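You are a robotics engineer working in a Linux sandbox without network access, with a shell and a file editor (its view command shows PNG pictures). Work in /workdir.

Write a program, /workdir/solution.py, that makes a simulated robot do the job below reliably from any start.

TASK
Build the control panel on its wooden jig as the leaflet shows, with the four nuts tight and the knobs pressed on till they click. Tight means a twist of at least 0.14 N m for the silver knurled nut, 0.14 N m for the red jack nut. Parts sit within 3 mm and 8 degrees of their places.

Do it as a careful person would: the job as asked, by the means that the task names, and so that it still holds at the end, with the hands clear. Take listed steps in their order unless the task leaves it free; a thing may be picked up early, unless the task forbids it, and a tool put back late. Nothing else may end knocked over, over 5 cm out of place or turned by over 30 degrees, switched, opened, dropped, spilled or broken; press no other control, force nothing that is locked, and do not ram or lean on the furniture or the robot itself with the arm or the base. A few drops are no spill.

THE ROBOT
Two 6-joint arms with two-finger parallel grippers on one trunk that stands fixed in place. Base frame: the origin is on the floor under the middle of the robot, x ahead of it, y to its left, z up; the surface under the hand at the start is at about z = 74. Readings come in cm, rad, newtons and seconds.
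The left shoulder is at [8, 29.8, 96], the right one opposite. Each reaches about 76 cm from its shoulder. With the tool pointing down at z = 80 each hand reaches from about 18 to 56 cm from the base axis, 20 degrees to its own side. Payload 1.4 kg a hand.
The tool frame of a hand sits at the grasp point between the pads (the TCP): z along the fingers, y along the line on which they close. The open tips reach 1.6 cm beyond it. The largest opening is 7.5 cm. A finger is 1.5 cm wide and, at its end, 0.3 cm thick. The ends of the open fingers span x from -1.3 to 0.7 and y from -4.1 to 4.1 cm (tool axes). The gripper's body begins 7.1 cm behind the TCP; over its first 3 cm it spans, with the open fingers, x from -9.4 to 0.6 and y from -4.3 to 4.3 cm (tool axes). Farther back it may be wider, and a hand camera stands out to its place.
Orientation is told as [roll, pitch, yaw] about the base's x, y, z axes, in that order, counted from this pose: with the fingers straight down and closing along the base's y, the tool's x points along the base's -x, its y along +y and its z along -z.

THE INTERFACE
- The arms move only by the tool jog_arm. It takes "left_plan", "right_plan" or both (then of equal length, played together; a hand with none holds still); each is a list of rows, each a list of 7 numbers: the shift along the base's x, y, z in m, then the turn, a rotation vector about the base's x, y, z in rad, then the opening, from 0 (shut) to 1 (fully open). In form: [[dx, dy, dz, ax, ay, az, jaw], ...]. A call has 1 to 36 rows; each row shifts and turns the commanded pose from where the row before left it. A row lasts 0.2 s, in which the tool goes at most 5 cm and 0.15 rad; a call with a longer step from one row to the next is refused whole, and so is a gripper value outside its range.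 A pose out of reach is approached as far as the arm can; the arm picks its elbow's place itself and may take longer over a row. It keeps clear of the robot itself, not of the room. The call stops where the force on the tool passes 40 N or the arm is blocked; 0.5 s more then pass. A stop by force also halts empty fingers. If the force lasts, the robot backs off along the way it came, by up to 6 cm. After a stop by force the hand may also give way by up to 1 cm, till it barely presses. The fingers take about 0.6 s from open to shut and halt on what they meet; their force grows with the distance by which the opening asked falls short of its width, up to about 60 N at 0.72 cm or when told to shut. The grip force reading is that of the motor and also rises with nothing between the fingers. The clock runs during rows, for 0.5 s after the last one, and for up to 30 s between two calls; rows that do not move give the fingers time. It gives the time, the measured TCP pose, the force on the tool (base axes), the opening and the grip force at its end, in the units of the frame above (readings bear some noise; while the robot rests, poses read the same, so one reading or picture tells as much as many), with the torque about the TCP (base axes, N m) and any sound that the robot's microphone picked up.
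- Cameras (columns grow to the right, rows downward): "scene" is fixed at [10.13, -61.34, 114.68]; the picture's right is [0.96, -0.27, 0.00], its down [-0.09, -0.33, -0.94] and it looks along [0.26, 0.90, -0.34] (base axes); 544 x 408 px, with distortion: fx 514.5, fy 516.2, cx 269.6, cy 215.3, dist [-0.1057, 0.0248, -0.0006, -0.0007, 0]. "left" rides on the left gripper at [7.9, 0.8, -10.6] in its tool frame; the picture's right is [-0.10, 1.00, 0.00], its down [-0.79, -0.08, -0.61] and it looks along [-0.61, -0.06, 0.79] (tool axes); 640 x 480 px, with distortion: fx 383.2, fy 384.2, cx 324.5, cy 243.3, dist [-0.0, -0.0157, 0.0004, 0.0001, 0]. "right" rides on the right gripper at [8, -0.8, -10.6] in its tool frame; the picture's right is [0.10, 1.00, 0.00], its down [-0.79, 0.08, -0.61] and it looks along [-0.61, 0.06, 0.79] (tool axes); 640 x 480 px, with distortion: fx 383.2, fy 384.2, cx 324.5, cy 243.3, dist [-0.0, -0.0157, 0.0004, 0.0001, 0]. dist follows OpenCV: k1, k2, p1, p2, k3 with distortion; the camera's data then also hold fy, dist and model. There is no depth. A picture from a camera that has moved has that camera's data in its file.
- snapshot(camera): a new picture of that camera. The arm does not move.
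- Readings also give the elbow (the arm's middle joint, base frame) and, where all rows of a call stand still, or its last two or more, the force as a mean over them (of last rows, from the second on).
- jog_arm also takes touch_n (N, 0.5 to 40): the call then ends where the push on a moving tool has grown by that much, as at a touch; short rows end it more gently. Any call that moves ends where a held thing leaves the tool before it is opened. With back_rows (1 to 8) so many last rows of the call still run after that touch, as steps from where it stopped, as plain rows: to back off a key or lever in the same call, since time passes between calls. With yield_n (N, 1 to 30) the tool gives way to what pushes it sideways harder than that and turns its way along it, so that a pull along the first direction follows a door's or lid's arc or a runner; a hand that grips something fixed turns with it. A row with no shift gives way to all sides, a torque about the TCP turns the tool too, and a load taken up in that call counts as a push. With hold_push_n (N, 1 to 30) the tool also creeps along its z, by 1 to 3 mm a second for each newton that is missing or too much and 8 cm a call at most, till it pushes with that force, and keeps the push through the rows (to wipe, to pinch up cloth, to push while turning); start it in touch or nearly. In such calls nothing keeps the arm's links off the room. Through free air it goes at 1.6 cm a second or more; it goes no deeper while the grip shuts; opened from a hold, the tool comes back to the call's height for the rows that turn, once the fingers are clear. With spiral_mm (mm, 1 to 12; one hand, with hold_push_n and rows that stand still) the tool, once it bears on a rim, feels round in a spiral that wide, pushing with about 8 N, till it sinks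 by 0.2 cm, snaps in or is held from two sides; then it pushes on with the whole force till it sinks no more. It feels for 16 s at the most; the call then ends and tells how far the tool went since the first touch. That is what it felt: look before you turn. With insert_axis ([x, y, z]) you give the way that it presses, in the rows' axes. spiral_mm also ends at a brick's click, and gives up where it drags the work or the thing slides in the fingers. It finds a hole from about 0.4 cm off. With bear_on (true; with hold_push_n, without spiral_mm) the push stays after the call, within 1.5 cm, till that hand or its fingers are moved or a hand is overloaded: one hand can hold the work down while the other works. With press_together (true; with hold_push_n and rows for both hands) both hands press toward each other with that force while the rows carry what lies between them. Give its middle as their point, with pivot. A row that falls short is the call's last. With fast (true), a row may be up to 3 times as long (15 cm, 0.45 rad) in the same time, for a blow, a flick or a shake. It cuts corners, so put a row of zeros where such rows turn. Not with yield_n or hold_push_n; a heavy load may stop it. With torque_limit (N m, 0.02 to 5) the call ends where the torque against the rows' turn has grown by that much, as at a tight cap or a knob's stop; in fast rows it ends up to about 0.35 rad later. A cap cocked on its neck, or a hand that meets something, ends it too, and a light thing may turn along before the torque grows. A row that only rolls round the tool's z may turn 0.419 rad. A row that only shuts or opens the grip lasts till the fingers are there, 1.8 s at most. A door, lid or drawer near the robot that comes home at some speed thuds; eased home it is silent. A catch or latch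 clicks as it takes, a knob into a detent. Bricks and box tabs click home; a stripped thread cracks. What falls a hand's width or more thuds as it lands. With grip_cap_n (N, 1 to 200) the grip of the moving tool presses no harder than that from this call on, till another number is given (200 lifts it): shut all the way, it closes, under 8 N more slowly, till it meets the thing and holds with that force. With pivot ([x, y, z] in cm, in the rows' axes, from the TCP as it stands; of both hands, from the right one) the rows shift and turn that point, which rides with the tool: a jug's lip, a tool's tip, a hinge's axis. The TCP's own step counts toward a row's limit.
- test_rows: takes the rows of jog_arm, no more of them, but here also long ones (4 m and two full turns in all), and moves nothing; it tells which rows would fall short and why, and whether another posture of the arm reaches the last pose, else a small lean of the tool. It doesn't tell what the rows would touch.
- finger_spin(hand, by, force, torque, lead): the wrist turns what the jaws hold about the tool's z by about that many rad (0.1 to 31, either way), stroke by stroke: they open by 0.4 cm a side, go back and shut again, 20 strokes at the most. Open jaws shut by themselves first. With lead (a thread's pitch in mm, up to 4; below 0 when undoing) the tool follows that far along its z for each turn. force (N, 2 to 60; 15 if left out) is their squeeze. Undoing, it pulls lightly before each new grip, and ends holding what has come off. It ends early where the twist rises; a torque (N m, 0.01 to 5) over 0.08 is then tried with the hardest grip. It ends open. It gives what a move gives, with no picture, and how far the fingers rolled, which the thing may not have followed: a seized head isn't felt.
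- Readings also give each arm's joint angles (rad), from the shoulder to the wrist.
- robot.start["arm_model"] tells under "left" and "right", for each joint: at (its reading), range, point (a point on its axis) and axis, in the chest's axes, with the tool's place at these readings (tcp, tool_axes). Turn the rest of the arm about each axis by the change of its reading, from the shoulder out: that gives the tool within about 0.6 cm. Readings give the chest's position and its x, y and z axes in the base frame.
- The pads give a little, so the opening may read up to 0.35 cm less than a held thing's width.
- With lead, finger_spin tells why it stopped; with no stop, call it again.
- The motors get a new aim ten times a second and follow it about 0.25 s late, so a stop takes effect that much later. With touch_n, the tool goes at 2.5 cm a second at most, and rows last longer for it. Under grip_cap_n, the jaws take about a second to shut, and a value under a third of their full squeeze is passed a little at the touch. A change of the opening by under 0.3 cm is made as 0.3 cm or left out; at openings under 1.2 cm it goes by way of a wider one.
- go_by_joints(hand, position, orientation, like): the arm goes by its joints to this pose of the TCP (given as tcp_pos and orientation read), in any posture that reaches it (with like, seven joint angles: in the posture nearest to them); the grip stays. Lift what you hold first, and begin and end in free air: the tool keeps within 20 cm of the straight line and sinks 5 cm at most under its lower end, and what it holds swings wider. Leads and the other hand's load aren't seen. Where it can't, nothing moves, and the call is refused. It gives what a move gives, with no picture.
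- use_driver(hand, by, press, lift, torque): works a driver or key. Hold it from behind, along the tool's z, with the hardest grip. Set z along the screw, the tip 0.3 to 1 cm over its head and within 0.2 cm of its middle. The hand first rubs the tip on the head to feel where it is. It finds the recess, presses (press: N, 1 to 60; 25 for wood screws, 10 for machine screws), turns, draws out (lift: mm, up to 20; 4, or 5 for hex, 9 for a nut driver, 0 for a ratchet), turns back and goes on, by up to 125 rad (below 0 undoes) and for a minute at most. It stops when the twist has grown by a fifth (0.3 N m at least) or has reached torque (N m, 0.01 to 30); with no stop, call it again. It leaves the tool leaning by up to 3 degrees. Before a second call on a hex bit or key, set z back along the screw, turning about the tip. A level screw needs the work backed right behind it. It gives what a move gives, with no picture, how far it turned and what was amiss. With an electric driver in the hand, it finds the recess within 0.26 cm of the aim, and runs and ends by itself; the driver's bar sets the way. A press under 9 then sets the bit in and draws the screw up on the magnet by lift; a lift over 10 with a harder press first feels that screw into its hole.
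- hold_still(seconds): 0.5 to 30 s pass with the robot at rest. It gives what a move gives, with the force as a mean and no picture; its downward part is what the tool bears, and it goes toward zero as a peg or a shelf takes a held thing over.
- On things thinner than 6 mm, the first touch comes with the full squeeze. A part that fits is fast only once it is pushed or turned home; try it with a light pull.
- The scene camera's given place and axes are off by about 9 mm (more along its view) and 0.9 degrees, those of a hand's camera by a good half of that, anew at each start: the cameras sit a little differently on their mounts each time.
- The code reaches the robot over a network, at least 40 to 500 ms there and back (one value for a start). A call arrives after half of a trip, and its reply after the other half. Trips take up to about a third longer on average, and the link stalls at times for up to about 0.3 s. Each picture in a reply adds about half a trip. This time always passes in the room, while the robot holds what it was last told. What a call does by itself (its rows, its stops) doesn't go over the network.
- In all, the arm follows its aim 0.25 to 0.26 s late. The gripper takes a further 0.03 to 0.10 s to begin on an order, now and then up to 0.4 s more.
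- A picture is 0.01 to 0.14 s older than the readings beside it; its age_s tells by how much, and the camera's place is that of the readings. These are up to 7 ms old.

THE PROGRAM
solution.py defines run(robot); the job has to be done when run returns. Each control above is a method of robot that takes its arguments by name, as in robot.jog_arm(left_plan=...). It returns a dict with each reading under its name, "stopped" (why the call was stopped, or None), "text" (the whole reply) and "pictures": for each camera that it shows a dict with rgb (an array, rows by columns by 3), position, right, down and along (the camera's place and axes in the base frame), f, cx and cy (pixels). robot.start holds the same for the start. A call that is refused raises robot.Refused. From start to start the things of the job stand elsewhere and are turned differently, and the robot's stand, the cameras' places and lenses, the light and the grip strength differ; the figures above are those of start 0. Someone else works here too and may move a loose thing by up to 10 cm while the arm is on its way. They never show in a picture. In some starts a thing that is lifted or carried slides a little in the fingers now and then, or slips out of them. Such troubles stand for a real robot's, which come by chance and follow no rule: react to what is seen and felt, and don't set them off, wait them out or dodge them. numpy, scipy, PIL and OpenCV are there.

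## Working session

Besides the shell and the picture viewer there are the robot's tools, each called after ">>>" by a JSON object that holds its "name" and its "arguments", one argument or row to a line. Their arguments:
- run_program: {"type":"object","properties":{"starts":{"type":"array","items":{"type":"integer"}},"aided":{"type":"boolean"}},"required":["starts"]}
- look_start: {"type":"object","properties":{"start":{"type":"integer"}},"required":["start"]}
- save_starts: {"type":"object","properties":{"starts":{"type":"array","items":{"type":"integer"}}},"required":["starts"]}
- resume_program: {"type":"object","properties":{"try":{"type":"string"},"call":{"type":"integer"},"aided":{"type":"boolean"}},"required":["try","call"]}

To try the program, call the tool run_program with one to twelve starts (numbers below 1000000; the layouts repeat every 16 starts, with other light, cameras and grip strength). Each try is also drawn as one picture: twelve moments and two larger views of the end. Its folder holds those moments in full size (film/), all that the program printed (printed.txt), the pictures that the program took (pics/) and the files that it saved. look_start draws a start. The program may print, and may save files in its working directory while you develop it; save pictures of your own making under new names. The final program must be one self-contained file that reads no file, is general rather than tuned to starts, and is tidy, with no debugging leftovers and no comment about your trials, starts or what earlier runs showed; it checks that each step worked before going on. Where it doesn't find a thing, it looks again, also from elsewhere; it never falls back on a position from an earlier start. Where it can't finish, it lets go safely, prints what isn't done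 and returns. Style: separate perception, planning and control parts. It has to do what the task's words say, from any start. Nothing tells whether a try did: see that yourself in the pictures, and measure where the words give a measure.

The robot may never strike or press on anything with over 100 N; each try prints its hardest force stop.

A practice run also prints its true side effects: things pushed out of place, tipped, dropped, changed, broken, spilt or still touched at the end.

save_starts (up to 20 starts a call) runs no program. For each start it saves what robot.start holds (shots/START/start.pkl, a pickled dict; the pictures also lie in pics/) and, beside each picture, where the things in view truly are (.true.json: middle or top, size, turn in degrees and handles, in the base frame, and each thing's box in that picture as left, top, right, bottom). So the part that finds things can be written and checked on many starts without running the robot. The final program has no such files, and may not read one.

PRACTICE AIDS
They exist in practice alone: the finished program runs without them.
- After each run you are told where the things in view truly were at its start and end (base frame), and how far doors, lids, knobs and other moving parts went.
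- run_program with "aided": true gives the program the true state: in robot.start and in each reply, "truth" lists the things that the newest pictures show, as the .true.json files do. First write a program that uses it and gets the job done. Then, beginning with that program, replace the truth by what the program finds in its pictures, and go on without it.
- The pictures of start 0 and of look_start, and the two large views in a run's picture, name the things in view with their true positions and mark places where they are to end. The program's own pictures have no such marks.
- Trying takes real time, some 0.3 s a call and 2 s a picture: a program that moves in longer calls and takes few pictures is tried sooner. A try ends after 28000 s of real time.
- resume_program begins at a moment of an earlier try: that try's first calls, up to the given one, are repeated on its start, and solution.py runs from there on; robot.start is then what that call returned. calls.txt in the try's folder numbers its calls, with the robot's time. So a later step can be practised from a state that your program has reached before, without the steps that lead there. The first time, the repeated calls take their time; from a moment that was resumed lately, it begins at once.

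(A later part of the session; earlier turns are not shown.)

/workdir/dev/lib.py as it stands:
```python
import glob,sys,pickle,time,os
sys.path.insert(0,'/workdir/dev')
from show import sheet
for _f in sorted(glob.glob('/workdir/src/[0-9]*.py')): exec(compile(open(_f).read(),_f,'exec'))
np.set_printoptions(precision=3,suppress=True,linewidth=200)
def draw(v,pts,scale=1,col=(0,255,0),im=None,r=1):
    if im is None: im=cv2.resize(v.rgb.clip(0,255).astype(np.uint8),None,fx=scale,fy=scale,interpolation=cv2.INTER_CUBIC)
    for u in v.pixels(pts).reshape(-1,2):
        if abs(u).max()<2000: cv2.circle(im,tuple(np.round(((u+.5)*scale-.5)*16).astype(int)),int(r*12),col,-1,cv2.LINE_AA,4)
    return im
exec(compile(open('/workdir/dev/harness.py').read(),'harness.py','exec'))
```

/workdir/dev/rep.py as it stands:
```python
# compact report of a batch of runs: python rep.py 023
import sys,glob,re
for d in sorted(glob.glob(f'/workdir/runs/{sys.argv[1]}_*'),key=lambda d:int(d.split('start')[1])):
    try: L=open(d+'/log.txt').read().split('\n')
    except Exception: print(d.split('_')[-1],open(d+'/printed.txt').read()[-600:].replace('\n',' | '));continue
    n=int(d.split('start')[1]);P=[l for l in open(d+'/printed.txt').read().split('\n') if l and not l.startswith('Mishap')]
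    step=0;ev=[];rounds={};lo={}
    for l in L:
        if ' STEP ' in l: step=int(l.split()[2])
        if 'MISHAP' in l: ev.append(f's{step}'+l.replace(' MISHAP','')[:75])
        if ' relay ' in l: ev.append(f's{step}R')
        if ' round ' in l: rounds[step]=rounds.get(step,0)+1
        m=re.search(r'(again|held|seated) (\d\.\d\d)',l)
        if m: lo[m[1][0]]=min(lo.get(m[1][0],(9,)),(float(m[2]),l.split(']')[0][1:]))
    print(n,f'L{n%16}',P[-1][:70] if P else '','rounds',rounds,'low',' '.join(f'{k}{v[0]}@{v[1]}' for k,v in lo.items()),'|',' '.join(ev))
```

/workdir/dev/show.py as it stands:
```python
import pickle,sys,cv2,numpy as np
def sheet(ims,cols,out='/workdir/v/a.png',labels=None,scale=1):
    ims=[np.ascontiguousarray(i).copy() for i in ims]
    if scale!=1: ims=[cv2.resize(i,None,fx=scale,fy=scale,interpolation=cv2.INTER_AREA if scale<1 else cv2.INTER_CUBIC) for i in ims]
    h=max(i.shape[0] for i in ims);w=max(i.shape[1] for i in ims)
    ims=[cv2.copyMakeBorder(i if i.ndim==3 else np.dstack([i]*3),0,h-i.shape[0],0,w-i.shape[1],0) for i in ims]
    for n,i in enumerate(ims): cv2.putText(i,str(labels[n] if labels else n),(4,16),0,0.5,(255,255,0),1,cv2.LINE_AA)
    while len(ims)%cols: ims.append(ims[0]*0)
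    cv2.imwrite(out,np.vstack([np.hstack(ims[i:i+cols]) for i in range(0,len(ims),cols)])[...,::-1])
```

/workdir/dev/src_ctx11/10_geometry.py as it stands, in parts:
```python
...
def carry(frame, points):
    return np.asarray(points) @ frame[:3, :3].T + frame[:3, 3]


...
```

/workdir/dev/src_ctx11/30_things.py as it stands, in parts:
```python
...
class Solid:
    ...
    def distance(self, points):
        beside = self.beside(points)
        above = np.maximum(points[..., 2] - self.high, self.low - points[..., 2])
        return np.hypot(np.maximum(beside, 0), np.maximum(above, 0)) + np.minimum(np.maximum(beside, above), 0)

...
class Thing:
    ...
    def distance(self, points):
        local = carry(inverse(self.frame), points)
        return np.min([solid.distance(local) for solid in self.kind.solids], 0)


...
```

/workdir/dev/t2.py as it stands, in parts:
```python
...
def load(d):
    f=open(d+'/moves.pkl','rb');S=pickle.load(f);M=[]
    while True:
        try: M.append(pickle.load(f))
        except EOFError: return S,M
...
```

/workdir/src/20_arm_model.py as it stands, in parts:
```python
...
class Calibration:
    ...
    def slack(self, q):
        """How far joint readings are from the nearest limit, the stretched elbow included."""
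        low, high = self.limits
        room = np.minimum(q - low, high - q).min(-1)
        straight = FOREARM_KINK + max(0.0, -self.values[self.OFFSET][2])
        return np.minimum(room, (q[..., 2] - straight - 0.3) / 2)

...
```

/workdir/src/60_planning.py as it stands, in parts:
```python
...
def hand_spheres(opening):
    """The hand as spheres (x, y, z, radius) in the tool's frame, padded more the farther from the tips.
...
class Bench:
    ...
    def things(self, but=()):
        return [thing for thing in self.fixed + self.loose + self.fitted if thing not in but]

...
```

>>> {"name": "run_program", "arguments": {
  "starts": [593,594,596,597,598,601,602,603,604,605,606,607],
  "aided": true
}}

```text
start 593: the program ran to its end; ended at 1265 s after 627 calls; force stops 0; side effects: none; picture: runs/061_start593/film.png
truly, at the start (base frame, cm): large volume potentiometer middle [28.6, 19.2, 75.8], turned -40.0 degrees; large volume potentiometer middle [47.6, 23.7, 75.8], turned 153.0 degrees; blue tone potentiometer middle [45.4, 4.2, 75.8], turned 82.0 degrees; black jack socket middle [48.5, 17.4, 75.0], turned 115.0 degrees; tapered control panel middle [27.1, 2.8, 75.1], turned -91.0 degrees; silver knurled nut middle [38.4, -9.8, 74.4], turned -130.0 degrees; silver knurled nut middle [43.5, -10.1, 74.4], turned 166.0 degrees; silver knurled nut middle [49.4, -16.4, 74.4], turned 10.0 degrees; red jack nut middle [52.6, 2.4, 74.4], turned 45.0 degrees; black skirted knob middle [47.2, -2.0, 74.9], turned 159.0 degrees; black skirted knob middle [41.2, 22.4, 74.9], turned -114.0 degrees; black skirted knob middle [50.1, 10.8, 74.9], turned 34.0 degrees; steel pole piece middle [32.0, -23.0, 75.8], turned -90.0 degrees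; steel pole piece middle [36.0, -23.0, 75.8], turned -90.0 degrees; steel pole piece middle [40.0, -23.0, 75.8], turned -90.0 degrees; steel pole piece middle [32.0, -27.0, 75.8], turned -90.0 degrees
truly, at the end (base frame, cm): large volume potentiometer middle [38.4, 11.6, 77.7], turned -92.0 degrees; large volume potentiometer middle [38.4, 7.2, 77.7], turned -91.0 degrees; blue tone potentiometer middle [38.4, 2.8, 77.7], turned -91.0 degrees; black jack socket middle [38.4, -1.6, 76.9], turned -92.0 degrees; tapered control panel middle [39.0, 5.0, 77.4], turned -89.0 degrees; red jack nut middle [39.1, -1.6, 77.9], turned 32.0 degrees; black skirted knob middle [38.9, 11.6, 79.4], turned -94.0 degrees; black skirted knob middle [39.0, 7.2, 79.4], turned -135.0 degrees; black skirted knob middle [39.0, 2.8, 79.4], turned 24.0 degrees; green pickup base middle [26.3, -40.5, 76.2], turned -90.0 degrees; steel pole piece middle [32.0, -27.0, 75.8], turned -90.0 degrees; steel pole piece middle [36.0, -27.0, 75.8], turned -90.0 degrees; grey bar magnet middle [27.5, -56.5, 74.4], turned -90.0 degrees; grey bar magnet middle [32.5, -56.5, 74.4], turned -90.0 degrees; steel pole piece middle [40.0, -27.0, 75.8], turned -90.0 degrees; steel pole piece middle [32.0, -23.0, 75.8], turned -90.0 degrees
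done 627

start 594: the program ran to its end; ended at 1395 s after 709 calls; force stops 0; side effects: none; picture: runs/061_start594/film.png
truly, at the start (base frame, cm): large volume potentiometer middle [54.8, 13.9, 75.8], turned 125.0 degrees; large volume potentiometer middle [39.3, 18.8, 75.8], turned 161.0 degrees; blue tone potentiometer middle [49.4, 23.4, 75.8], turned -155.0 degrees; black jack socket middle [49.1, 13.2, 75.0], turned -8.0 degrees; tapered control panel middle [32.0, 5.0, 75.1], turned -90.0 degrees; silver knurled nut middle [26.6, -4.0, 74.4], turned -92.0 degrees; silver knurled nut middle [48.7, -10.1, 74.4], turned -16.0 degrees; silver knurled nut middle [47.2, 18.6, 74.4], turned -70.0 degrees; red jack nut middle [37.9, 5.5, 74.4], turned 40.0 degrees; black skirted knob middle [52.3, -0.6, 74.9], turned 54.0 degrees; black skirted knob middle [32.7, 17.3, 74.9], turned -179.0 degrees; black skirted knob middle [57.6, 6.3, 74.9], turned -93.0 degrees; steel pole piece middle [37.0, -23.0, 75.8], turned -90.0 degrees; steel pole piece middle [41.0, -23.0, 75.8], turned -90.0 degrees; steel pole piece middle [37.0, -27.0, 75.8], turned -90.0 degrees; steel pole piece middle [45.0, -23.0, 75.8], turned -90.0 degrees
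truly, at the end (base frame, cm): large volume potentiometer middle [43.4, 7.2, 77.7], turned -93.0 degrees; large volume potentiometer middle [43.5, 11.6, 77.7], turned -93.0 degrees; blue tone potentiometer middle [43.4, 2.8, 77.7], turned -93.0 degrees; black jack socket middle [43.4, -1.6, 76.9], turned -93.0 degrees; tapered control panel middle [44.0, 5.0, 77.4], turned -90.0 degrees; silver knurled nut middle [44.0, 11.5, 77.9], turned -47.0 degrees; silver knurled nut middle [44.0, 7.1, 77.9], turned 18.0 degrees; silver knurled nut middle [44.0, 2.7, 77.9], turned -49.0 degrees; red jack nut middle [44.1, -1.7, 77.9], turned -58.0 degrees; black skirted knob middle [44.0, 2.7, 79.4], turned 64.0 degrees; black skirted knob middle [44.0, 11.5, 79.4], turned -179.0 degrees; black skirted knob middle [44.0, 7.1, 79.4], turned -74.0 degrees; green pickup base middle [31.3, -40.5, 76.2], turned -90.0 degrees; grey bar magnet middle [32.5, -56.5, 74.4], turned -90.0 degrees; steel pole piece middle [37.0, -27.0, 75.8], turned -90.0 degrees; grey bar magnet middle [37.5, -56.5, 74.4], turned -90.0 degrees
Mishap: the volume potentiometer is no longer where it was
done 709

start 596: the program ran to its end; ended at 1519 s after 739 calls; force stops 0; side effects: none; picture: runs/061_start596/film.png
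truly, at the start (base frame, cm): large volume potentiometer middle [54.8, 8.5, 75.8], turned 37.0 degrees; large volume potentiometer middle [53.0, -2.3, 75.8], turned 115.0 degrees; blue tone potentiometer middle [26.1, 12.2, 75.8], turned 53.0 degrees; black jack socket middle [46.3, 8.0, 75.0], turned 94.0 degrees; tapered control panel middle [27.0, -5.0, 75.1], turned -90.0 degrees; silver knurled nut middle [26.6, -29.3, 74.4], turned -9.0 degrees; silver knurled nut middle [37.4, 8.3, 74.4], turned 117.0 degrees; silver knurled nut middle [33.0, -13.0, 74.4], turned 169.0 degrees; red jack nut middle [26.3, -17.1, 74.4], turned 23.0 degrees; black skirted knob middle [48.4, -12.2, 74.9], turned -22.0 degrees; black skirted knob middle [45.6, -17.7, 74.9], turned -170.0 degrees; black skirted knob middle [32.7, -4.6, 74.9], turned 137.0 degrees; steel pole piece middle [32.0, -33.0, 75.8], turned -90.0 degrees; steel pole piece middle [36.0, -33.0, 75.8], turned -90.0 degrees; steel pole piece middle [40.0, -33.0, 75.8], turned -90.0 degrees; steel pole piece middle [32.0, -37.0, 75.8], turned -90.0 degrees
truly, at the end (base frame, cm): large volume potentiometer middle [38.4, 1.6, 77.7], turned -92.0 degrees; blue tone potentiometer middle [38.5, -7.2, 77.7], turned -92.0 degrees; black jack socket middle [38.4, -11.6, 76.9], turned -93.0 degrees; tapered control panel middle [39.0, -5.0, 77.4], turned -90.0 degrees; silver knurled nut middle [39.0, 1.6, 77.9], turned 123.0 degrees; silver knurled nut middle [39.0, -7.2, 77.9], turned -67.0 degrees; red jack nut middle [39.1, -11.6, 77.9], turned 21.0 degrees; black skirted knob middle [39.0, -2.8, 79.4], turned -2.0 degrees; black skirted knob middle [39.0, 1.6, 79.4], turned -151.0 degrees; black skirted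 knob middle [39.0, -7.2, 79.4], turned 168.0 degrees; steel pole piece middle [32.0, -37.0, 75.8], turned -90.0 degrees; green pickup base middle [26.3, -50.5, 76.2], turned -90.0 degrees; steel pole piece middle [32.0, -33.0, 75.8], turned -90.0 degrees; steel pole piece middle [36.0, -37.0, 75.8], turned -90.0 degrees; short spreader middle [41.0, 40.8, 76.4], turned 0.0 degrees; steel pole piece middle [36.0, -33.0, 75.8], turned -90.0 degrees
Mishap: the left hand has met something
Mishap: the left hand has met something
done 739

start 597: the program ran to its end; ended at 1383 s after 708 calls; force stops 0; side effects: none; picture: runs/061_start597/film.png
truly, at the start (base frame, cm): large volume potentiometer middle [35.4, 12.0, 75.8], turned -135.0 degrees; large volume potentiometer middle [41.3, 16.1, 75.8], turned -159.0 degrees; blue tone potentiometer middle [26.7, 7.1, 75.8], turned -108.0 degrees; black jack socket middle [59.4, 14.6, 75.0], turned -7.0 degrees; tapered control panel middle [33.1, -7.6, 74.9], turned -53.0 degrees; silver knurled nut middle [47.8, 13.1, 74.4], turned -67.0 degrees; silver knurled nut middle [32.2, -19.7, 74.4], turned -158.0 degrees; silver knurled nut middle [54.7, -0.3, 74.4], turned -131.0 degrees; red jack nut middle [47.8, -23.2, 74.4], turned -165.0 degrees; black skirted knob middle [37.0, 5.3, 74.9], turned -119.0 degrees; black skirted knob middle [56.2, -7.1, 74.9], turned 107.0 degrees; black skirted knob middle [48.8, 4.2, 74.9], turned -2.0 degrees; steel pole piece middle [37.0, -28.0, 75.8], turned -90.0 degrees; steel pole piece middle [41.0, -28.0, 75.8], turned -90.0 degrees; steel pole piece middle [45.0, -28.0, 75.8], turned -90.0 degrees; steel pole piece middle [37.0, -32.0, 75.8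], turned -90.0 degrees
truly, at the end (base frame, cm): large volume potentiometer middle [43.4, 2.2, 77.7], turned -92.0 degrees; blue tone potentiometer middle [43.4, -2.2, 77.7], turned -93.0 degrees; black jack socket middle [43.4, -6.6, 76.9], turned -93.0 degrees; tapered control panel middle [44.0, -0.1, 77.4], turned -89.0 degrees; silver knurled nut middle [44.0, -2.3, 77.9], turned -119.0 degrees; red jack nut middle [44.1, -6.7, 77.9], turned -145.0 degrees; black skirted knob middle [43.9, 2.2, 79.4], turned -149.0 degrees; black skirted knob middle [43.9, 6.6, 79.4], turned 127.0 degrees; black skirted knob middle [44.0, -2.3, 79.4], turned -22.0 degrees; green pickup base middle [31.3, -45.5, 76.2], turned -90.0 degrees; steel pole piece middle [37.0, -32.0, 75.8], turned -90.0 degrees; steel pole piece middle [41.0, -32.0, 75.8], turned -90.0 degrees; steel pole piece middle [37.0, -28.0, 75.8], turned -90.0 degrees; steel pole piece middle [41.0, -28.0, 75.8], turned -90.0 degrees; short spreader middle [46.0, 45.8, 76.4], turned 0.0 degrees; steel pole piece middle [45.0, -32.0, 75.8], turned -90.0 degrees
Mishap: the knob is no longer where it was
done 708

start 598: the program ran to its end; ended at 1619 s after 704 calls; force stops 0; side effects: none; picture: runs/061_start598/film.png
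truly, at the start (base frame, cm): large volume potentiometer middle [59.1, 9.4, 75.8], turned 139.0 degrees; large volume potentiometer middle [35.9, 20.3, 75.8], turned -171.0 degrees; blue tone potentiometer middle [60.1, -4.4, 75.8], turned -53.0 degrees; black jack socket middle [48.4, 12.0, 75.0], turned 140.0 degrees; tapered control panel middle [37.0, 0.0, 75.1], turned -90.0 degrees; silver knurled nut middle [42.0, -9.6, 74.4], turned -102.0 degrees; silver knurled nut middle [33.1, -4.0, 74.4], turned 34.0 degrees; silver knurled nut middle [41.5, -21.7, 74.4], turned -137.0 degrees; red jack nut middle [53.5, 8.6, 74.4], turned -150.0 degrees; black skirted knob middle [54.3, -4.3, 74.9], turned -75.0 degrees; black skirted knob middle [40.8, -14.9, 74.9], turned 73.0 degrees; black skirted knob middle [56.4, -13.5, 74.9], turned -35.0 degrees; steel pole piece middle [42.0, -28.0, 75.8], turned -90.0 degrees; steel pole piece middle [46.0, -28.0, 75.8], turned -90.0 degrees; steel pole piece middle [42.0, -32.0, 75.8], turned -90.0 degrees; steel pole piece middle [46.0, -32.0, 75.8], turned -90.0 degrees
truly, at the end (base frame, cm): large volume potentiometer middle [48.4, 2.1, 77.7], turned -91.0 degrees; large volume potentiometer middle [48.3, 6.5, 77.7], turned -90.0 degrees; blue tone potentiometer middle [48.4, -2.2, 77.7], turned -91.0 degrees; black jack socket middle [48.4, -6.6, 76.9], turned -93.0 degrees; tapered control panel middle [49.0, 0.0, 77.4], turned -89.0 degrees; silver knurled nut middle [49.0, 2.1, 77.9], turned -52.0 degrees; silver knurled nut middle [48.9, 6.5, 77.9], turned -29.0 degrees; silver knurled nut middle [49.0, -2.2, 77.9], turned -103.0 degrees; red jack nut middle [49.0, -6.7, 77.9], turned 158.0 degrees;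 black skirted knob middle [49.0, -2.2, 79.4], turned -46.0 degrees; black skirted knob middle [48.9, 6.5, 79.4], turned 93.0 degrees; black skirted knob middle [49.0, 2.1, 79.4], turned -15.0 degrees; green pickup base middle [36.3, -45.5, 76.2], turned -90.0 degrees; steel pole piece middle [42.0, -32.0, 75.8], turned -90.0 degrees; steel pole piece middle [42.0, -28.0, 75.8], turned -90.0 degrees; short spreader middle [51.0, 45.8, 76.4], turned 0.0 degrees
done 704

start 601: the program ran to its end; ended at 1280 s after 648 calls; force stops 0; side effects: none; picture: runs/061_start601/film.png
truly, at the start (base frame, cm): large volume potentiometer middle [50.8, -2.0, 75.8], turned -89.0 degrees; large volume potentiometer middle [40.4, 12.7, 75.8], turned 138.0 degrees; blue tone potentiometer middle [28.2, 14.3, 75.8], turned 147.0 degrees; black jack socket middle [45.5, 9.3, 75.0], turned -20.0 degrees; tapered control panel middle [27.2, -1.5, 75.1], turned -92.0 degrees; silver knurled nut middle [38.9, -20.2, 74.4], turned 52.0 degrees; silver knurled nut middle [22.3, -25.6, 74.4], turned 153.0 degrees; silver knurled nut middle [44.0, -1.5, 74.4], turned -7.0 degrees; red jack nut middle [34.1, -16.5, 74.4], turned -115.0 degrees; black skirted knob middle [52.8, 4.8, 74.9], turned 130.0 degrees; black skirted knob middle [45.2, -25.7, 74.9], turned -68.0 degrees; black skirted knob middle [44.2, -17.2, 74.9], turned -105.0 degrees; steel pole piece middle [32.0, -33.0, 75.8], turned -90.0 degrees; steel pole piece middle [36.0, -33.0, 75.8], turned -90.0 degrees; steel pole piece middle [40.0, -33.0, 75.8], turned -90.0 degrees; steel pole piece middle [32.0, -37.0, 75.8], turned -90.0 degrees
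truly, at the end (base frame, cm): large volume potentiometer middle [38.4, 1.6, 77.7], turned -92.0 degrees; large volume potentiometer middle [38.4, -2.8, 77.7], turned -92.0 degrees; blue tone potentiometer middle [38.4, -7.2, 77.7], turned -93.0 degrees; black jack socket middle [38.4, -11.6, 76.9], turned -92.0 degrees; tapered control panel middle [39.0, -5.1, 77.4], turned -90.0 degrees; silver knurled nut middle [39.0, 1.6, 77.9], turned 108.0 degrees; silver knurled nut middle [39.0, -7.3, 77.9], turned -164.0 degrees; silver knurled nut middle [39.0, -2.9, 77.9], turned 57.0 degrees; red jack nut middle [39.1, -11.6, 77.9], turned 15.0 degrees; black skirted knob middle [39.0, -2.9, 79.4], turned 110.0 degrees; black skirted knob middle [39.0, 1.6, 79.4], turned -28.0 degrees; black skirted knob middle [39.0, -7.3, 79.4], turned -105.0 degrees; steel pole piece middle [32.0, -37.0, 75.8], turned -90.0 degrees; green pickup base middle [26.3, -50.5, 76.2], turned -90.0 degrees; steel pole piece middle [32.0, -33.0, 75.8], turned -90.0 degrees; steel pole piece middle [36.0, -37.0, 75.8], turned -90.0 degrees
done 648

start 602: the program ran to its end; ended at 1351 s after 652 calls; force stops 0; side effects: none; picture: runs/061_start602/film.png
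truly, at the start (base frame, cm): large volume potentiometer middle [44.6, 15.1, 75.8], turned -34.0 degrees; large volume potentiometer middle [55.8, 25.8, 75.8], turned 110.0 degrees; blue tone potentiometer middle [53.2, 17.9, 75.8], turned -6.0 degrees; black jack socket middle [41.8, 25.0, 75.0], turned 50.0 degrees; tapered control panel middle [27.0, 10.0, 75.1], turned -90.0 degrees; silver knurled nut middle [43.4, -3.0, 74.4], turned 57.0 degrees; silver knurled nut middle [43.9, 6.5, 74.4], turned -2.0 degrees; silver knurled nut middle [28.2, -6.7, 74.4], turned -105.0 degrees; red jack nut middle [22.6, 24.0, 74.4], turned -167.0 degrees; black skirted knob middle [23.8, -2.3, 74.9], turned -163.0 degrees; black skirted knob middle [41.8, -8.2, 74.9], turned 113.0 degrees; black skirted knob middle [50.0, -10.7, 74.9], turned 132.0 degrees; green pickup base middle [26.3, -35.5, 76.2], turned -90.0 degrees; grey bar magnet middle [27.5, -51.5, 74.4], turned -90.0 degrees; grey bar magnet middle [32.5, -51.5, 74.4], turned -90.0 degrees; wound coil middle [39.0, -52.0, 74.7], turned -90.0 degrees
truly, at the end (base frame, cm): large volume potentiometer middle [38.3, 16.6, 77.7], turned -91.0 degrees; large volume potentiometer middle [38.4, 12.2, 77.7], turned -92.0 degrees; blue tone potentiometer middle [38.5, 7.8, 77.7], turned -92.0 degrees; black jack socket middle [38.4, 3.4, 76.9], turned -93.0 degrees; tapered control panel middle [39.0, 9.9, 77.4], turned -89.0 degrees; silver knurled nut middle [39.0, 7.8, 77.9], turned -178.0 degrees; silver knurled nut middle [39.0, 12.2, 77.9], turned -60.0 degrees; red jack nut middle [39.1, 3.4, 77.9], turned 180.0 degrees; black skirted knob middle [38.9, 16.6, 79.4], turned -122.0 degrees; black skirted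 knob middle [39.0, 7.8, 79.4], turned 22.0 degrees; black skirted knob middle [39.0, 12.2, 79.4], turned 162.0 degrees; green pickup base middle [26.3, -35.5, 76.2], turned -90.0 degrees; grey bar magnet middle [27.5, -51.5, 74.4], turned -90.0 degrees; grey bar magnet middle [32.5, -51.5, 74.4], turned -90.0 degrees; wound coil middle [39.0, -52.0, 74.7], turned -90.0 degrees; steel pole piece middle [32.0, -22.0, 75.8], turned -90.0 degrees
done 652

start 603: the program ran to its end; ended at 1596 s after 749 calls; force stops 0; side effects: none; picture: runs/061_start603/film.png
truly, at the start (base frame, cm): large volume potentiometer middle [45.3, 1.7, 75.8], turned -101.0 degrees; large volume potentiometer middle [27.7, 5.2, 75.8], turned 166.0 degrees; blue tone potentiometer middle [35.4, 2.3, 75.8], turned 124.0 degrees; black jack socket middle [37.2, 7.7, 75.0], turned -98.0 degrees; tapered control panel middle [24.6, -10.2, 75.1], turned -94.0 degrees; silver knurled nut middle [42.2, -22.6, 74.4], turned -146.0 degrees; silver knurled nut middle [41.5, -12.4, 74.4], turned -39.0 degrees; red jack nut middle [25.5, -16.9, 74.4], turned 146.0 degrees; black skirted knob middle [34.3, -28.6, 74.9], turned 142.0 degrees; black skirted knob middle [44.1, -32.5, 74.9], turned -117.0 degrees; steel pole piece middle [35.0, -38.0, 75.8], turned -90.0 degrees; steel pole piece middle [31.0, -38.0, 75.8], turned -90.0 degrees; steel pole piece middle [39.0, -38.0, 75.8], turned -90.0 degrees; steel pole piece middle [35.0, -42.0, 75.8], turned -90.0 degrees; steel pole piece middle [31.0, -42.0, 75.8], turned -90.0 degrees; steel pole piece middle [39.0, -42.0, 75.8], turned -90.0 degrees
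truly, at the end (base frame, cm): large volume potentiometer middle [33.4, -3.4, 77.7], turned -93.0 degrees; blue tone potentiometer middle [33.4, -12.2, 77.7], turned -93.0 degrees; black jack socket middle [33.4, -16.6, 76.9], turned -93.0 degrees; tapered control panel middle [34.0, -10.0, 77.4], turned -90.0 degrees; silver knurled nut middle [34.0, -12.3, 77.9], turned -99.0 degrees; red jack nut middle [34.0, -16.7, 77.9], turned 78.0 degrees; black skirted knob middle [34.0, -12.3, 79.4], turned 162.0 degrees; black skirted knob middle [34.0, -7.9, 79.4], turned -149.0 degrees; black skirted knob middle [34.0, -3.5, 79.4], turned -78.0 degrees; steel pole piece middle [27.0, -42.0, 75.8], turned -90.0 degrees; steel pole piece middle [27.0, -38.0, 75.8], turned -90.0 degrees; steel pole piece middle [31.0, -42.0, 75.8], turned -90.0 degrees; steel pole piece middle [31.0, -38.0, 75.8], turned -90.0 degrees; steel pole piece middle [35.0, -42.0, 75.8], turned -90.0 degrees; steel pole piece middle [35.0, -38.0, 75.8], turned -90.0 degrees; short spreader middle [36.0, 35.8, 76.4], turned 0.0 degrees
Mishap: no red nut is to be seen
done 749

start 604: the program ran to its end; ended at 1274 s after 645 calls; force stops 0; side effects: none; picture: runs/061_start604/film.png
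truly, at the start (base frame, cm): large volume potentiometer middle [32.9, 25.6, 75.8], turned 37.0 degrees; large volume potentiometer middle [29.6, -7.9, 75.8], turned -144.0 degrees; blue tone potentiometer middle [52.8, 24.6, 75.8], turned -151.0 degrees; black jack socket middle [43.1, 28.9, 75.0], turned -117.0 degrees; tapered control panel middle [26.5, 11.6, 75.1], turned -93.0 degrees; silver knurled nut middle [46.8, 6.1, 74.4], turned 118.0 degrees; silver knurled nut middle [32.1, 11.9, 74.4], turned -133.0 degrees; silver knurled nut middle [40.6, -9.8, 74.4], turned -107.0 degrees; red jack nut middle [44.2, 17.4, 74.4], turned -18.0 degrees; black skirted knob middle [50.7, 13.1, 74.9], turned 83.0 degrees; black skirted knob middle [37.9, -5.1, 74.9], turned 154.0 degrees; black skirted knob middle [27.1, 27.7, 74.9], turned 20.0 degrees; steel pole piece middle [32.0, -18.0, 75.8], turned -90.0 degrees; steel pole piece middle [36.0, -18.0, 75.8], turned -90.0 degrees; steel pole piece middle [40.0, -18.0, 75.8], turned -90.0 degrees; steel pole piece middle [32.0, -22.0, 75.8], turned -90.0 degrees
truly, at the end (base frame, cm): large volume potentiometer middle [38.4, 12.2, 77.7], turned -92.0 degrees; large volume potentiometer middle [38.4, 16.6, 77.7], turned -92.0 degrees; blue tone potentiometer middle [38.4, 7.8, 77.7], turned -92.0 degrees; black jack socket middle [38.3, 3.4, 76.9], turned -93.0 degrees; tapered control panel middle [39.0, 9.9, 77.4], turned -90.0 degrees; red jack nut middle [39.0, 3.3, 77.9], turned -43.0 degrees; black skirted knob middle [39.0, 7.8, 79.4], turned 164.0 degrees; black skirted knob middle [39.0, 12.2, 79.4], turned -85.0 degrees; black skirted knob middle [38.9, 16.6, 79.4], turned 41.0 degrees; green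 pickup base middle [26.3, -35.5, 76.2], turned -90.0 degrees; grey bar magnet middle [27.5, -51.5, 74.4], turned -90.0 degrees; grey bar magnet middle [32.5, -51.5, 74.4], turned -90.0 degrees; wound coil middle [39.0, -52.0, 74.7], turned -90.0 degrees; short spreader middle [41.0, 55.8, 76.4], turned 0.0 degrees; steel pole piece middle [32.0, -22.0, 75.8], turned -90.0 degrees; steel pole piece middle [36.0, -22.0, 75.8], turned -90.0 degrees
done 645

start 605: the program ran to its end; ended at 1603 s after 765 calls; force stops 0; side effects: none; picture: runs/061_start605/film.png
truly, at the start (base frame, cm): large volume potentiometer middle [33.1, 21.5, 75.8], turned 35.0 degrees; large volume potentiometer middle [54.9, 4.4, 75.8], turned -112.0 degrees; blue tone potentiometer middle [59.7, -1.3, 75.8], turned 114.0 degrees; black jack socket middle [63.5, 10.5, 75.0], turned 139.0 degrees; tapered control panel middle [36.1, 6.5, 75.1], turned -94.0 degrees; silver knurled nut middle [43.0, 3.9, 74.4], turned -21.0 degrees; silver knurled nut middle [49.2, -14.2, 74.4], turned -3.0 degrees; silver knurled nut middle [45.1, -8.2, 74.4], turned 15.0 degrees; red jack nut middle [55.8, 13.5, 74.4], turned 47.0 degrees; black skirted knob middle [52.5, 18.5, 74.9], turned 94.0 degrees; black skirted knob middle [52.8, 23.5, 74.9], turned 26.0 degrees; black skirted knob middle [62.9, -10.4, 74.9], turned 72.0 degrees; steel pole piece middle [42.0, -23.0, 75.8], turned -90.0 degrees; steel pole piece middle [46.0, -23.0, 75.8], turned -90.0 degrees; steel pole piece middle [42.0, -27.0, 75.8], turned -90.0 degrees; steel pole piece middle [50.0, -23.0, 75.8], turned -90.0 degrees
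truly, at the end (base frame, cm): large volume potentiometer middle [48.3, 11.6, 77.7], turned -92.0 degrees; large volume potentiometer middle [48.4, 7.2, 77.7], turned -92.0 degrees; blue tone potentiometer middle [48.4, 2.8, 77.7], turned -92.0 degrees; black jack socket middle [48.4, -1.6, 76.9], turned -92.0 degrees; tapered control panel middle [49.0, 5.0, 77.4], turned -89.0 degrees; silver knurled nut middle [49.0, 2.7, 77.9], turned -40.0 degrees; red jack nut middle [49.0, -1.6, 77.9], turned 36.0 degrees; black skirted knob middle [48.9, 11.5, 79.4], turned 84.0 degrees; black skirted knob middle [49.0, 7.1, 79.4], turned 6.0 degrees; green pickup base middle [36.3, -40.5, 76.2], turned -90.0 degrees; grey bar magnet middle [37.5, -56.5, 74.4], turned -90.0 degrees; steel pole piece middle [42.0, -27.0, 75.8], turned -90.0 degrees; grey bar magnet middle [42.5, -56.5, 74.4], turned -90.0 degrees; steel pole piece middle [42.0, -23.0, 75.8], turned -90.0 degrees; steel pole piece middle [46.0, -27.0, 75.8], turned -90.0 degrees; steel pole piece middle [46.0, -23.0, 75.8], turned -90.0 degrees
Mishap: the volume potentiometer is no longer where it was
done 765

start 606: the program ran to its end; ended at 1548 s after 719 calls; force stops 0; side effects: none; picture: runs/061_start606/film.png
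truly, at the start (base frame, cm): large volume potentiometer middle [46.2, -12.0, 75.8], turned -165.0 degrees; large volume potentiometer middle [46.5, 13.7, 75.8], turned -71.0 degrees; blue tone potentiometer middle [59.0, 12.2, 75.8], turned 49.0 degrees; black jack socket middle [46.3, 20.8, 75.0], turned 140.0 degrees; tapered control panel middle [38.7, 1.9, 75.1], turned -89.0 degrees; silver knurled nut middle [52.9, 7.5, 74.4], turned 141.0 degrees; silver knurled nut middle [30.6, 14.0, 74.4], turned -124.0 degrees; silver knurled nut middle [45.5, -22.4, 74.4], turned 152.0 degrees; red jack nut middle [38.9, -20.9, 74.4], turned 152.0 degrees; black skirted knob middle [59.6, -15.3, 74.9], turned 85.0 degrees; black skirted knob middle [50.9, -18.3, 74.9], turned -12.0 degrees; black skirted knob middle [40.1, 15.2, 74.9], turned -40.0 degrees; steel pole piece middle [42.0, -28.0, 75.8], turned -90.0 degrees; steel pole piece middle [46.0, -28.0, 75.8], turned -90.0 degrees; steel pole piece middle [42.0, -32.0, 75.8], turned -90.0 degrees; steel pole piece middle [46.0, -32.0, 75.8], turned -90.0 degrees
truly, at the end (base frame, cm): blue tone potentiometer middle [48.4, -2.2, 77.7], turned -92.0 degrees; black jack socket middle [48.3, -6.6, 76.9], turned -93.0 degrees; tapered control panel middle [49.0, -0.1, 77.4], turned -90.0 degrees; silver knurled nut middle [49.0, -2.3, 77.9], turned 98.0 degrees; silver knurled nut middle [48.9, 2.2, 77.9], turned -152.0 degrees; red jack nut middle [49.0, -6.7, 77.9], turned 177.0 degrees; black skirted knob middle [48.9, 2.2, 79.4], turned 105.0 degrees; black skirted knob middle [49.0, -2.3, 79.4], turned -2.0 degrees; black skirted knob middle [49.0, 6.5, 79.4], turned -141.0 degrees; green pickup base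 middle [36.3, -45.5, 76.2], turned -90.0 degrees; steel pole piece middle [42.0, -32.0, 75.8], turned -90.0 degrees; steel pole piece middle [42.0, -28.0, 75.8], turned -90.0 degrees; steel pole piece middle [46.0, -32.0, 75.8], turned -90.0 degrees; grey bar magnet middle [37.5, -61.5, 74.4], turned -90.0 degrees; short spreader middle [51.0, 45.8, 76.4], turned 0.0 degrees; steel pole piece middle [46.0, -28.0, 75.8], turned -90.0 degrees
done 719

start 607: the program ran to its end; ended at 1349 s after 678 calls; force stops 0; side effects: none; picture: runs/061_start607/film.png
truly, at the start (base frame, cm): large volume potentiometer middle [26.6, 16.2, 75.8], turned 27.0 degrees; large volume potentiometer middle [34.8, 18.0, 75.8], turned -22.0 degrees; blue tone potentiometer middle [18.9, 24.6, 75.8], turned 140.0 degrees; black jack socket middle [45.4, 13.2, 75.0], turned 140.0 degrees; tapered control panel middle [18.9, 11.7, 74.9], turned -80.0 degrees; silver knurled nut middle [35.0, -13.1, 74.4], turned -174.0 degrees; silver knurled nut middle [27.3, 0.0, 74.4], turned 28.0 degrees; silver knurled nut middle [27.1, 9.8, 74.4], turned 132.0 degrees; red jack nut middle [39.9, 9.7, 74.4], turned 133.0 degrees; black skirted knob middle [44.0, -10.5, 74.9], turned -76.0 degrees; black skirted knob middle [41.7, -3.7, 74.9], turned 47.0 degrees; black skirted knob middle [32.1, -7.7, 74.9], turned -84.0 degrees; steel pole piece middle [31.0, -23.0, 75.8], turned -90.0 degrees; steel pole piece middle [35.0, -23.0, 75.8], turned -90.0 degrees; steel pole piece middle [39.0, -23.0, 75.8], turned -90.0 degrees; steel pole piece middle [31.0, -27.0, 75.8], turned -90.0 degrees
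truly, at the end (base frame, cm): large volume potentiometer middle [33.4, 7.2, 77.7], turned -92.0 degrees; large volume potentiometer middle [33.4, 11.6, 77.7], turned -92.0 degrees; blue tone potentiometer middle [33.4, 2.8, 77.7], turned -93.0 degrees; black jack socket middle [33.4, -1.6, 76.9], turned -93.0 degrees; tapered control panel middle [34.0, 5.0, 77.4], turned -89.0 degrees; silver knurled nut middle [34.0, 2.7, 77.9], turned 178.0 degrees; silver knurled nut middle [34.0, 11.6, 77.9], turned 170.0 degrees; silver knurled nut middle [34.0, 7.1, 77.9], turned -9.0 degrees; red jack nut middle [34.1, -1.6, 77.9], turned 132.0 degrees; black skirted knob middle [34.0, 11.6, 79.4], turned -46.0 degrees; black skirted knob middle [34.0, 2.7, 79.4], turned 56.0 degrees; black skirted knob middle [34.0, 7.1, 79.4], turned -53.0 degrees; green pickup base middle [21.3, -40.5, 76.2], turned -90.0 degrees; steel pole piece middle [27.0, -27.0, 75.8], turned -90.0 degrees; steel pole piece middle [31.0, -27.0, 75.8], turned -90.0 degrees; grey bar magnet middle [27.5, -56.5, 74.4], turned -90.0 degrees
done 678
```

```bash
cd /workdir; python dev/rep.py 061 | cut -c1-330; grep -n -B7 -A4 "met something" runs/061_start596/log.txt | cut -c1-170 | head -50; echo; grep "survey\|MISHAP" runs/061_start603/log.txt | cut -c1-250
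```

```text
593 L1 done 627 rounds {} low a0.74@184 h0.65@296 s0.74@580 | 
594 L2 done 709 rounds {} low a0.02@82 s0.21@85 h0.57@452 | s0[82] the volume potentiometer is no longer where it was s8R
596 L4 done 739 rounds {} low a0.78@134 h0.62@299 s0.11@443 | s7R s7[395] the left hand has met something s7R s7[436] the left hand has met something s7R
597 L5 done 708 rounds {} low a0.0@644 h0.62@192 s0.07@655 | s11[646] the knob is no longer where it was
598 L6 done 704 rounds {9: 1} low a0.78@134 h0.61@552 s0.58@424 | s1R s3R s8R
601 L9 done 648 rounds {} low a0.79@186 h0.65@302 s0.75@498 | 
602 L10 done 652 rounds {11: 1} low a0.69@300 h0.6@307 s0.7@170 | s1R
603 L11 done 749 rounds {9: 1, 10: 1} low a0.76@437 h0.61@447 s0.07@546 | s7R s8[538] no red nut is to be seen
604 L12 done 645 rounds {} low a0.77@622 h0.62@291 s0.69@278 | 
605 L13 done 765 rounds {4: 1} low a0.09@100 h0.57@281 s0.25@110 | s1[102] the volume potentiometer is no longer where it was s1R s2R s3R s7R
606 L14 done 719 rounds {} low a0.8@320 h0.62@450 s0.54@420 | s2R s3R s7R
607 L15 done 678 rounds {4: 1} low a0.66@630 h0.65@426 s0.7@309 | s2R s4R
108-[378]   stroke 0.10/1.20 F(-0 -1 0) M-0.04 o1.61
109-[383] STOP stopped in row 4 (right hand): the torque grew by the amount asked; the commanded pose is now the measured one
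110-[383]   stroke 0.12/1.20 F(1 1 -1) M0.03 o1.64
111-[389]  seated 0.75 (-0.03 -0.04 -0.08)(0 -0 0) jig 1 err(-0.0 0.1 -0.1)
112-[389] STEP 7 cpu 31
113-[389] relay silver nut (-5.1 -8.0 -2.5) left cost 2.1 yaw -170 tilt -5 out(0.0 0.0 4.5)
114-[393]  again 0.91 (0.00 0.01 0.01) jig 1 err(0.0 -0.0 0.0)
115:[395] MISHAP the left hand has met something
116-[400]  seated 0.16 (0.00 -0.06 0.53)(1 -0 0) jig 1 err(-0.0 -4.4 0.5)
117-[402]  seated 0.15 (-0.05 0.02 0.36)(-0 -1 -0) jig 1 err(-0.1 -4.3 0.4)
118-[405]  seated 0.17 (-0.02 0.01 -0.06)(-0 -0 0) jig 1 err(-0.0 -4.3 -0.1)
119-[430] survey sil(-5 -8) red(-12 -12) kno(7 -13) kno(-5 0) kno(10 -7) missing
120-[430] relay silver nut (-5.1 -8.1 -2.5) left cost 2.3 yaw -170 tilt -5 out(0.0 0.0 4.5)
121-[434]  again 0.80 (-0.00 0.02 0.01) jig 1 err(0.0 -0.0 0.0)
122:[436] MISHAP the left hand has met something
123-[441]  seated 0.13 (0.01 0.05 0.06)(-1 0 -0) jig 1 err(0.0 -4.3 0.1)
124-[443]  seated 0.11 (-0.03 -0.03 0.32)(0 -0 -0) jig 1 err(-0.0 -4.3 0.3)
125-[446]  seated 0.16 (-0.02 -0.02 0.32)(0 -0 0) jig 1 err(-0.0 -4.3 0.3)
126-[472] survey sil(-5 -8) red(-12 -12) kno(7 -13) kno(-5 0) kno(10 -7) missing

[93] survey pla(-8 -0) sil(9 -13) sil(8 -2) kno(1 -19) kno(-9 -15) kno(11 -22) jac(5 18) sil(-16 16) vol(-6 15) ton(2 12) vol(13 12) missing red
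[538] MISHAP no red nut is to be seen
[590] survey red(-8 -7) kno(11 -22) kno(-9 -15) kno(1 -19) missing
```

```bash
cd /workdir && cat > dev/t20.py <<'EOF'
import sys; sys.path.insert(0,'/workdir/dev')
from lib import *
import trace_ as T
d='/workdir/runs/'+sys.argv[1]+'/';ck=sys.argv[2];ranges=[tuple(map(int,a.split('-'))) for a in sys.argv[3:]]
f=open(d+'moves.pkl','rb');pickle.load(f);M=[]
try:
    while 1: M.append(pickle.load(f))
except EOFError: pass
b=pickle.load(open(d+f'ck_{ck}.pkl','rb'))
for n,side,rows,opt,x,stopped,_ in M:
    if any(a<=n<=c for a,c in ranges):
        arm=[a for a in b.arms if a.side==side][0];arm.state.update(x);t=arm.tool
        S=hand_spheres(arm.opening);P=carry(t,S[:,:3]);ths=b.bench.things()+[b.bench.shelf]
        D=np.array([th.distance(P)-S[:,3] for th in ths]);i,k=np.unravel_index(D.argmin(),D.shape)
        print(n,side[0],len(rows),np.round(rows[:,:3].sum(0)*100,1),'tcp',np.round(t[:3,3],2),'F',x[side+'_contact_force'],'M',x[side+'_wrist_torque'],'room',round(D[i,k],2),ths[i].kind.name[:6],np.round(S[k],1),'q',np.round(arm.q,2),'slack',round(float(arm.calibration.slack(arm.q)),2))
EOF
python dev/t20.py 061_start596 389 391-397 432-437; sed -n 127,140p runs/061_start596/log.txt | cut -c1-150
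```

```text
391 l 36 [  7.  -54.8 -14.8] tcp [-3.79 -6.7   4.49] F [-0.9, 2.8, -0.2] M [-0.01, 0.0, -0.01] room 2.86 jig [-0.5  1.4  1.6  0. ] q [ 1.09  0.97  1.07  1.06  1.63 -1.86] slack 0.2
392 l 4 [-1.3 -1.3 -0.5] tcp [-5.1  -8.    3.75] F [-1.8, 2.5, 0.5] M [-0.02, 0.04, 0.04] room 2.22 jig [0.6 1.6 1.6 0. ] q [ 1.12  0.99  1.05  1.06  1.63 -1.89] slack 0.17
394 l 4 [-0.2 -0.2 -3.9] tcp [-5.08 -7.93  1.15] F [-3.8, 1.9, 15.8] M [-0.17, -0.1, -0.05] room 0.1 jig [0.6 1.8 1.6 0. ] q [ 1.14  1.04  1.09  0.98  1.67 -1.87] slack 0.19
395 l 1 [-0.  -0.1 -1.3] tcp [-5.04 -7.75  0.72] F [-9.1, 4.0, 28.6] M [-0.4, -0.23, -0.13] room 0.07 jig [0.6 1.7 1.6 0. ] q [ 1.13  1.05  1.08  0.99  1.66 -1.87] slack 0.19
396 l 7 [0.2 0.5 7.3] tcp [-5.15 -7.93  5.87] F [-0.7, -1.1, 0.1] M [0.01, -0.03, -0.01] room 4.31 jig [0.6 1.8 1.6 0. ] q [ 1.12  0.98  0.99  1.14  1.63 -1.89] slack 0.17
397 l 36 [-4.8 55.5 13.2] tcp [-10.24  46.64  19.7 ] F [0.6, -0.1, 0.7] M [0.01, 0.02, 0.0] room 10.06 neighb [ 0.6 -1.8  1.6  0. ] q [-0.4   0.04  1.86  1.23  1.58 -0.51] slack 0.24
432 l 36 [  7.2 -54.9 -15.2] tcp [-3.71 -6.66  4.03] F [-0.5, 1.4, 0.5] M [0.02, 0.02, 0.02] room 2.4 jig [-0.5  1.5  1.6  0. ] q [ 1.08  0.99  1.05  1.07  1.62 -1.86] slack 0.2
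433 l 4 [-1.3 -1.3 -0.5] tcp [-5.02 -8.05  3.62] F [-1.1, 0.9, 0.0] M [0.0, 0.02, 0.01] room 2.07 jig [0.6 1.7 1.6 0. ] q [ 1.12  1.01  1.03  1.07  1.62 -1.89] slack 0.17
435 l 4 [-0.3 -0.2 -3.8] tcp [-5.01 -7.98  1.13] F [-5.5, 3.9, 17.8] M [-0.22, -0.1, -0.04] room 0.06 jig [0.6 1.7 1.6 0. ] q [ 1.13  1.04  1.07  1.    1.66 -1.88] slack 0.18
436 l 1 [-0.2 -0.2 -1.3] tcp [-5.04 -7.73  0.61] F [-8.8, 3.7, 28.2] M [-0.34, -0.24, -0.07] room 0.09 jig [0.6 1.7 1.6 0. ] q [ 1.13  1.05  1.09  0.98  1.66 -1.88] slack 0.18
437 l 7 [0.4 0.6 7.3] tcp [-5.15 -7.83  5.61] F [0.9, -2.3, -0.3] M [0.01, -0.02, 0.01] room 4.06 jig [0.6 1.7 1.6 0. ] q [ 1.12  0.97  1.01  1.12  1.64 -1.89] slack 0.17
[472] relay silver nut (-5.1 -8.1 -2.5) left cost 2.3 yaw -170 tilt 0 out(0.0 0.0 4.5)
[474]  again 0.96 (-0.02 0.03 0.01) jig 1 err(0.0 -0.0 0.0)
[478]  down (-0.00 0.08 -0.00) F(-0 1 -1) M0.02 o2.91
[479]  shut F(-1 1 0) M-0.01 o1.71
[481]  held 0.67/0.00 (0.01 0.01 -0.03)(0 -2 -0) jig 1 (-0.01 0.01 -0.02) err(-0.0 -0.0 -0.0)
[483]  held 0.65/0.00 (0.00 0.01 -0.01)(0 -0 -0) jig 0 (0.00 0.00 0.00) err(0.0 0.0 -0.1)
[487]  down (-0.03 0.05 -0.04) F(1 0 4) M-0.04 o1.71
[489] pick silver nut (-6.0 14.0 -2.5) right cost 1.0 yaw 50 tilt 5 out(0.0 0.0 4.5)
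[492]  again 0.83 (0.03 0.00 -0.01) jig 1 err(0.1 -0.1 -0.0)
[496]  down (0.00 -0.01 0.08) F(-1 -2 0) M-0.01 o2.94
[497]  shut F(-0 -1 -0) M-0.01 o1.64
[499]  held 0.67/0.00 (-0.02 0.02 -0.00)(-1 -0 0) jig 1 (0.03 -0.00 -0.06) err(0.0 -0.0 -0.1)
[502]  held 0.70/0.00 (0.03 -0.02 -0.00)(-2 -0 0) jig 1 (-0.03 -0.00 -0.01) err(-0.0 -0.0 0.1)
[507]   load z2.30 (-0.10 -0.07 0.13)(0 0 0) F(0 0 0) M0.02 o1.64
```

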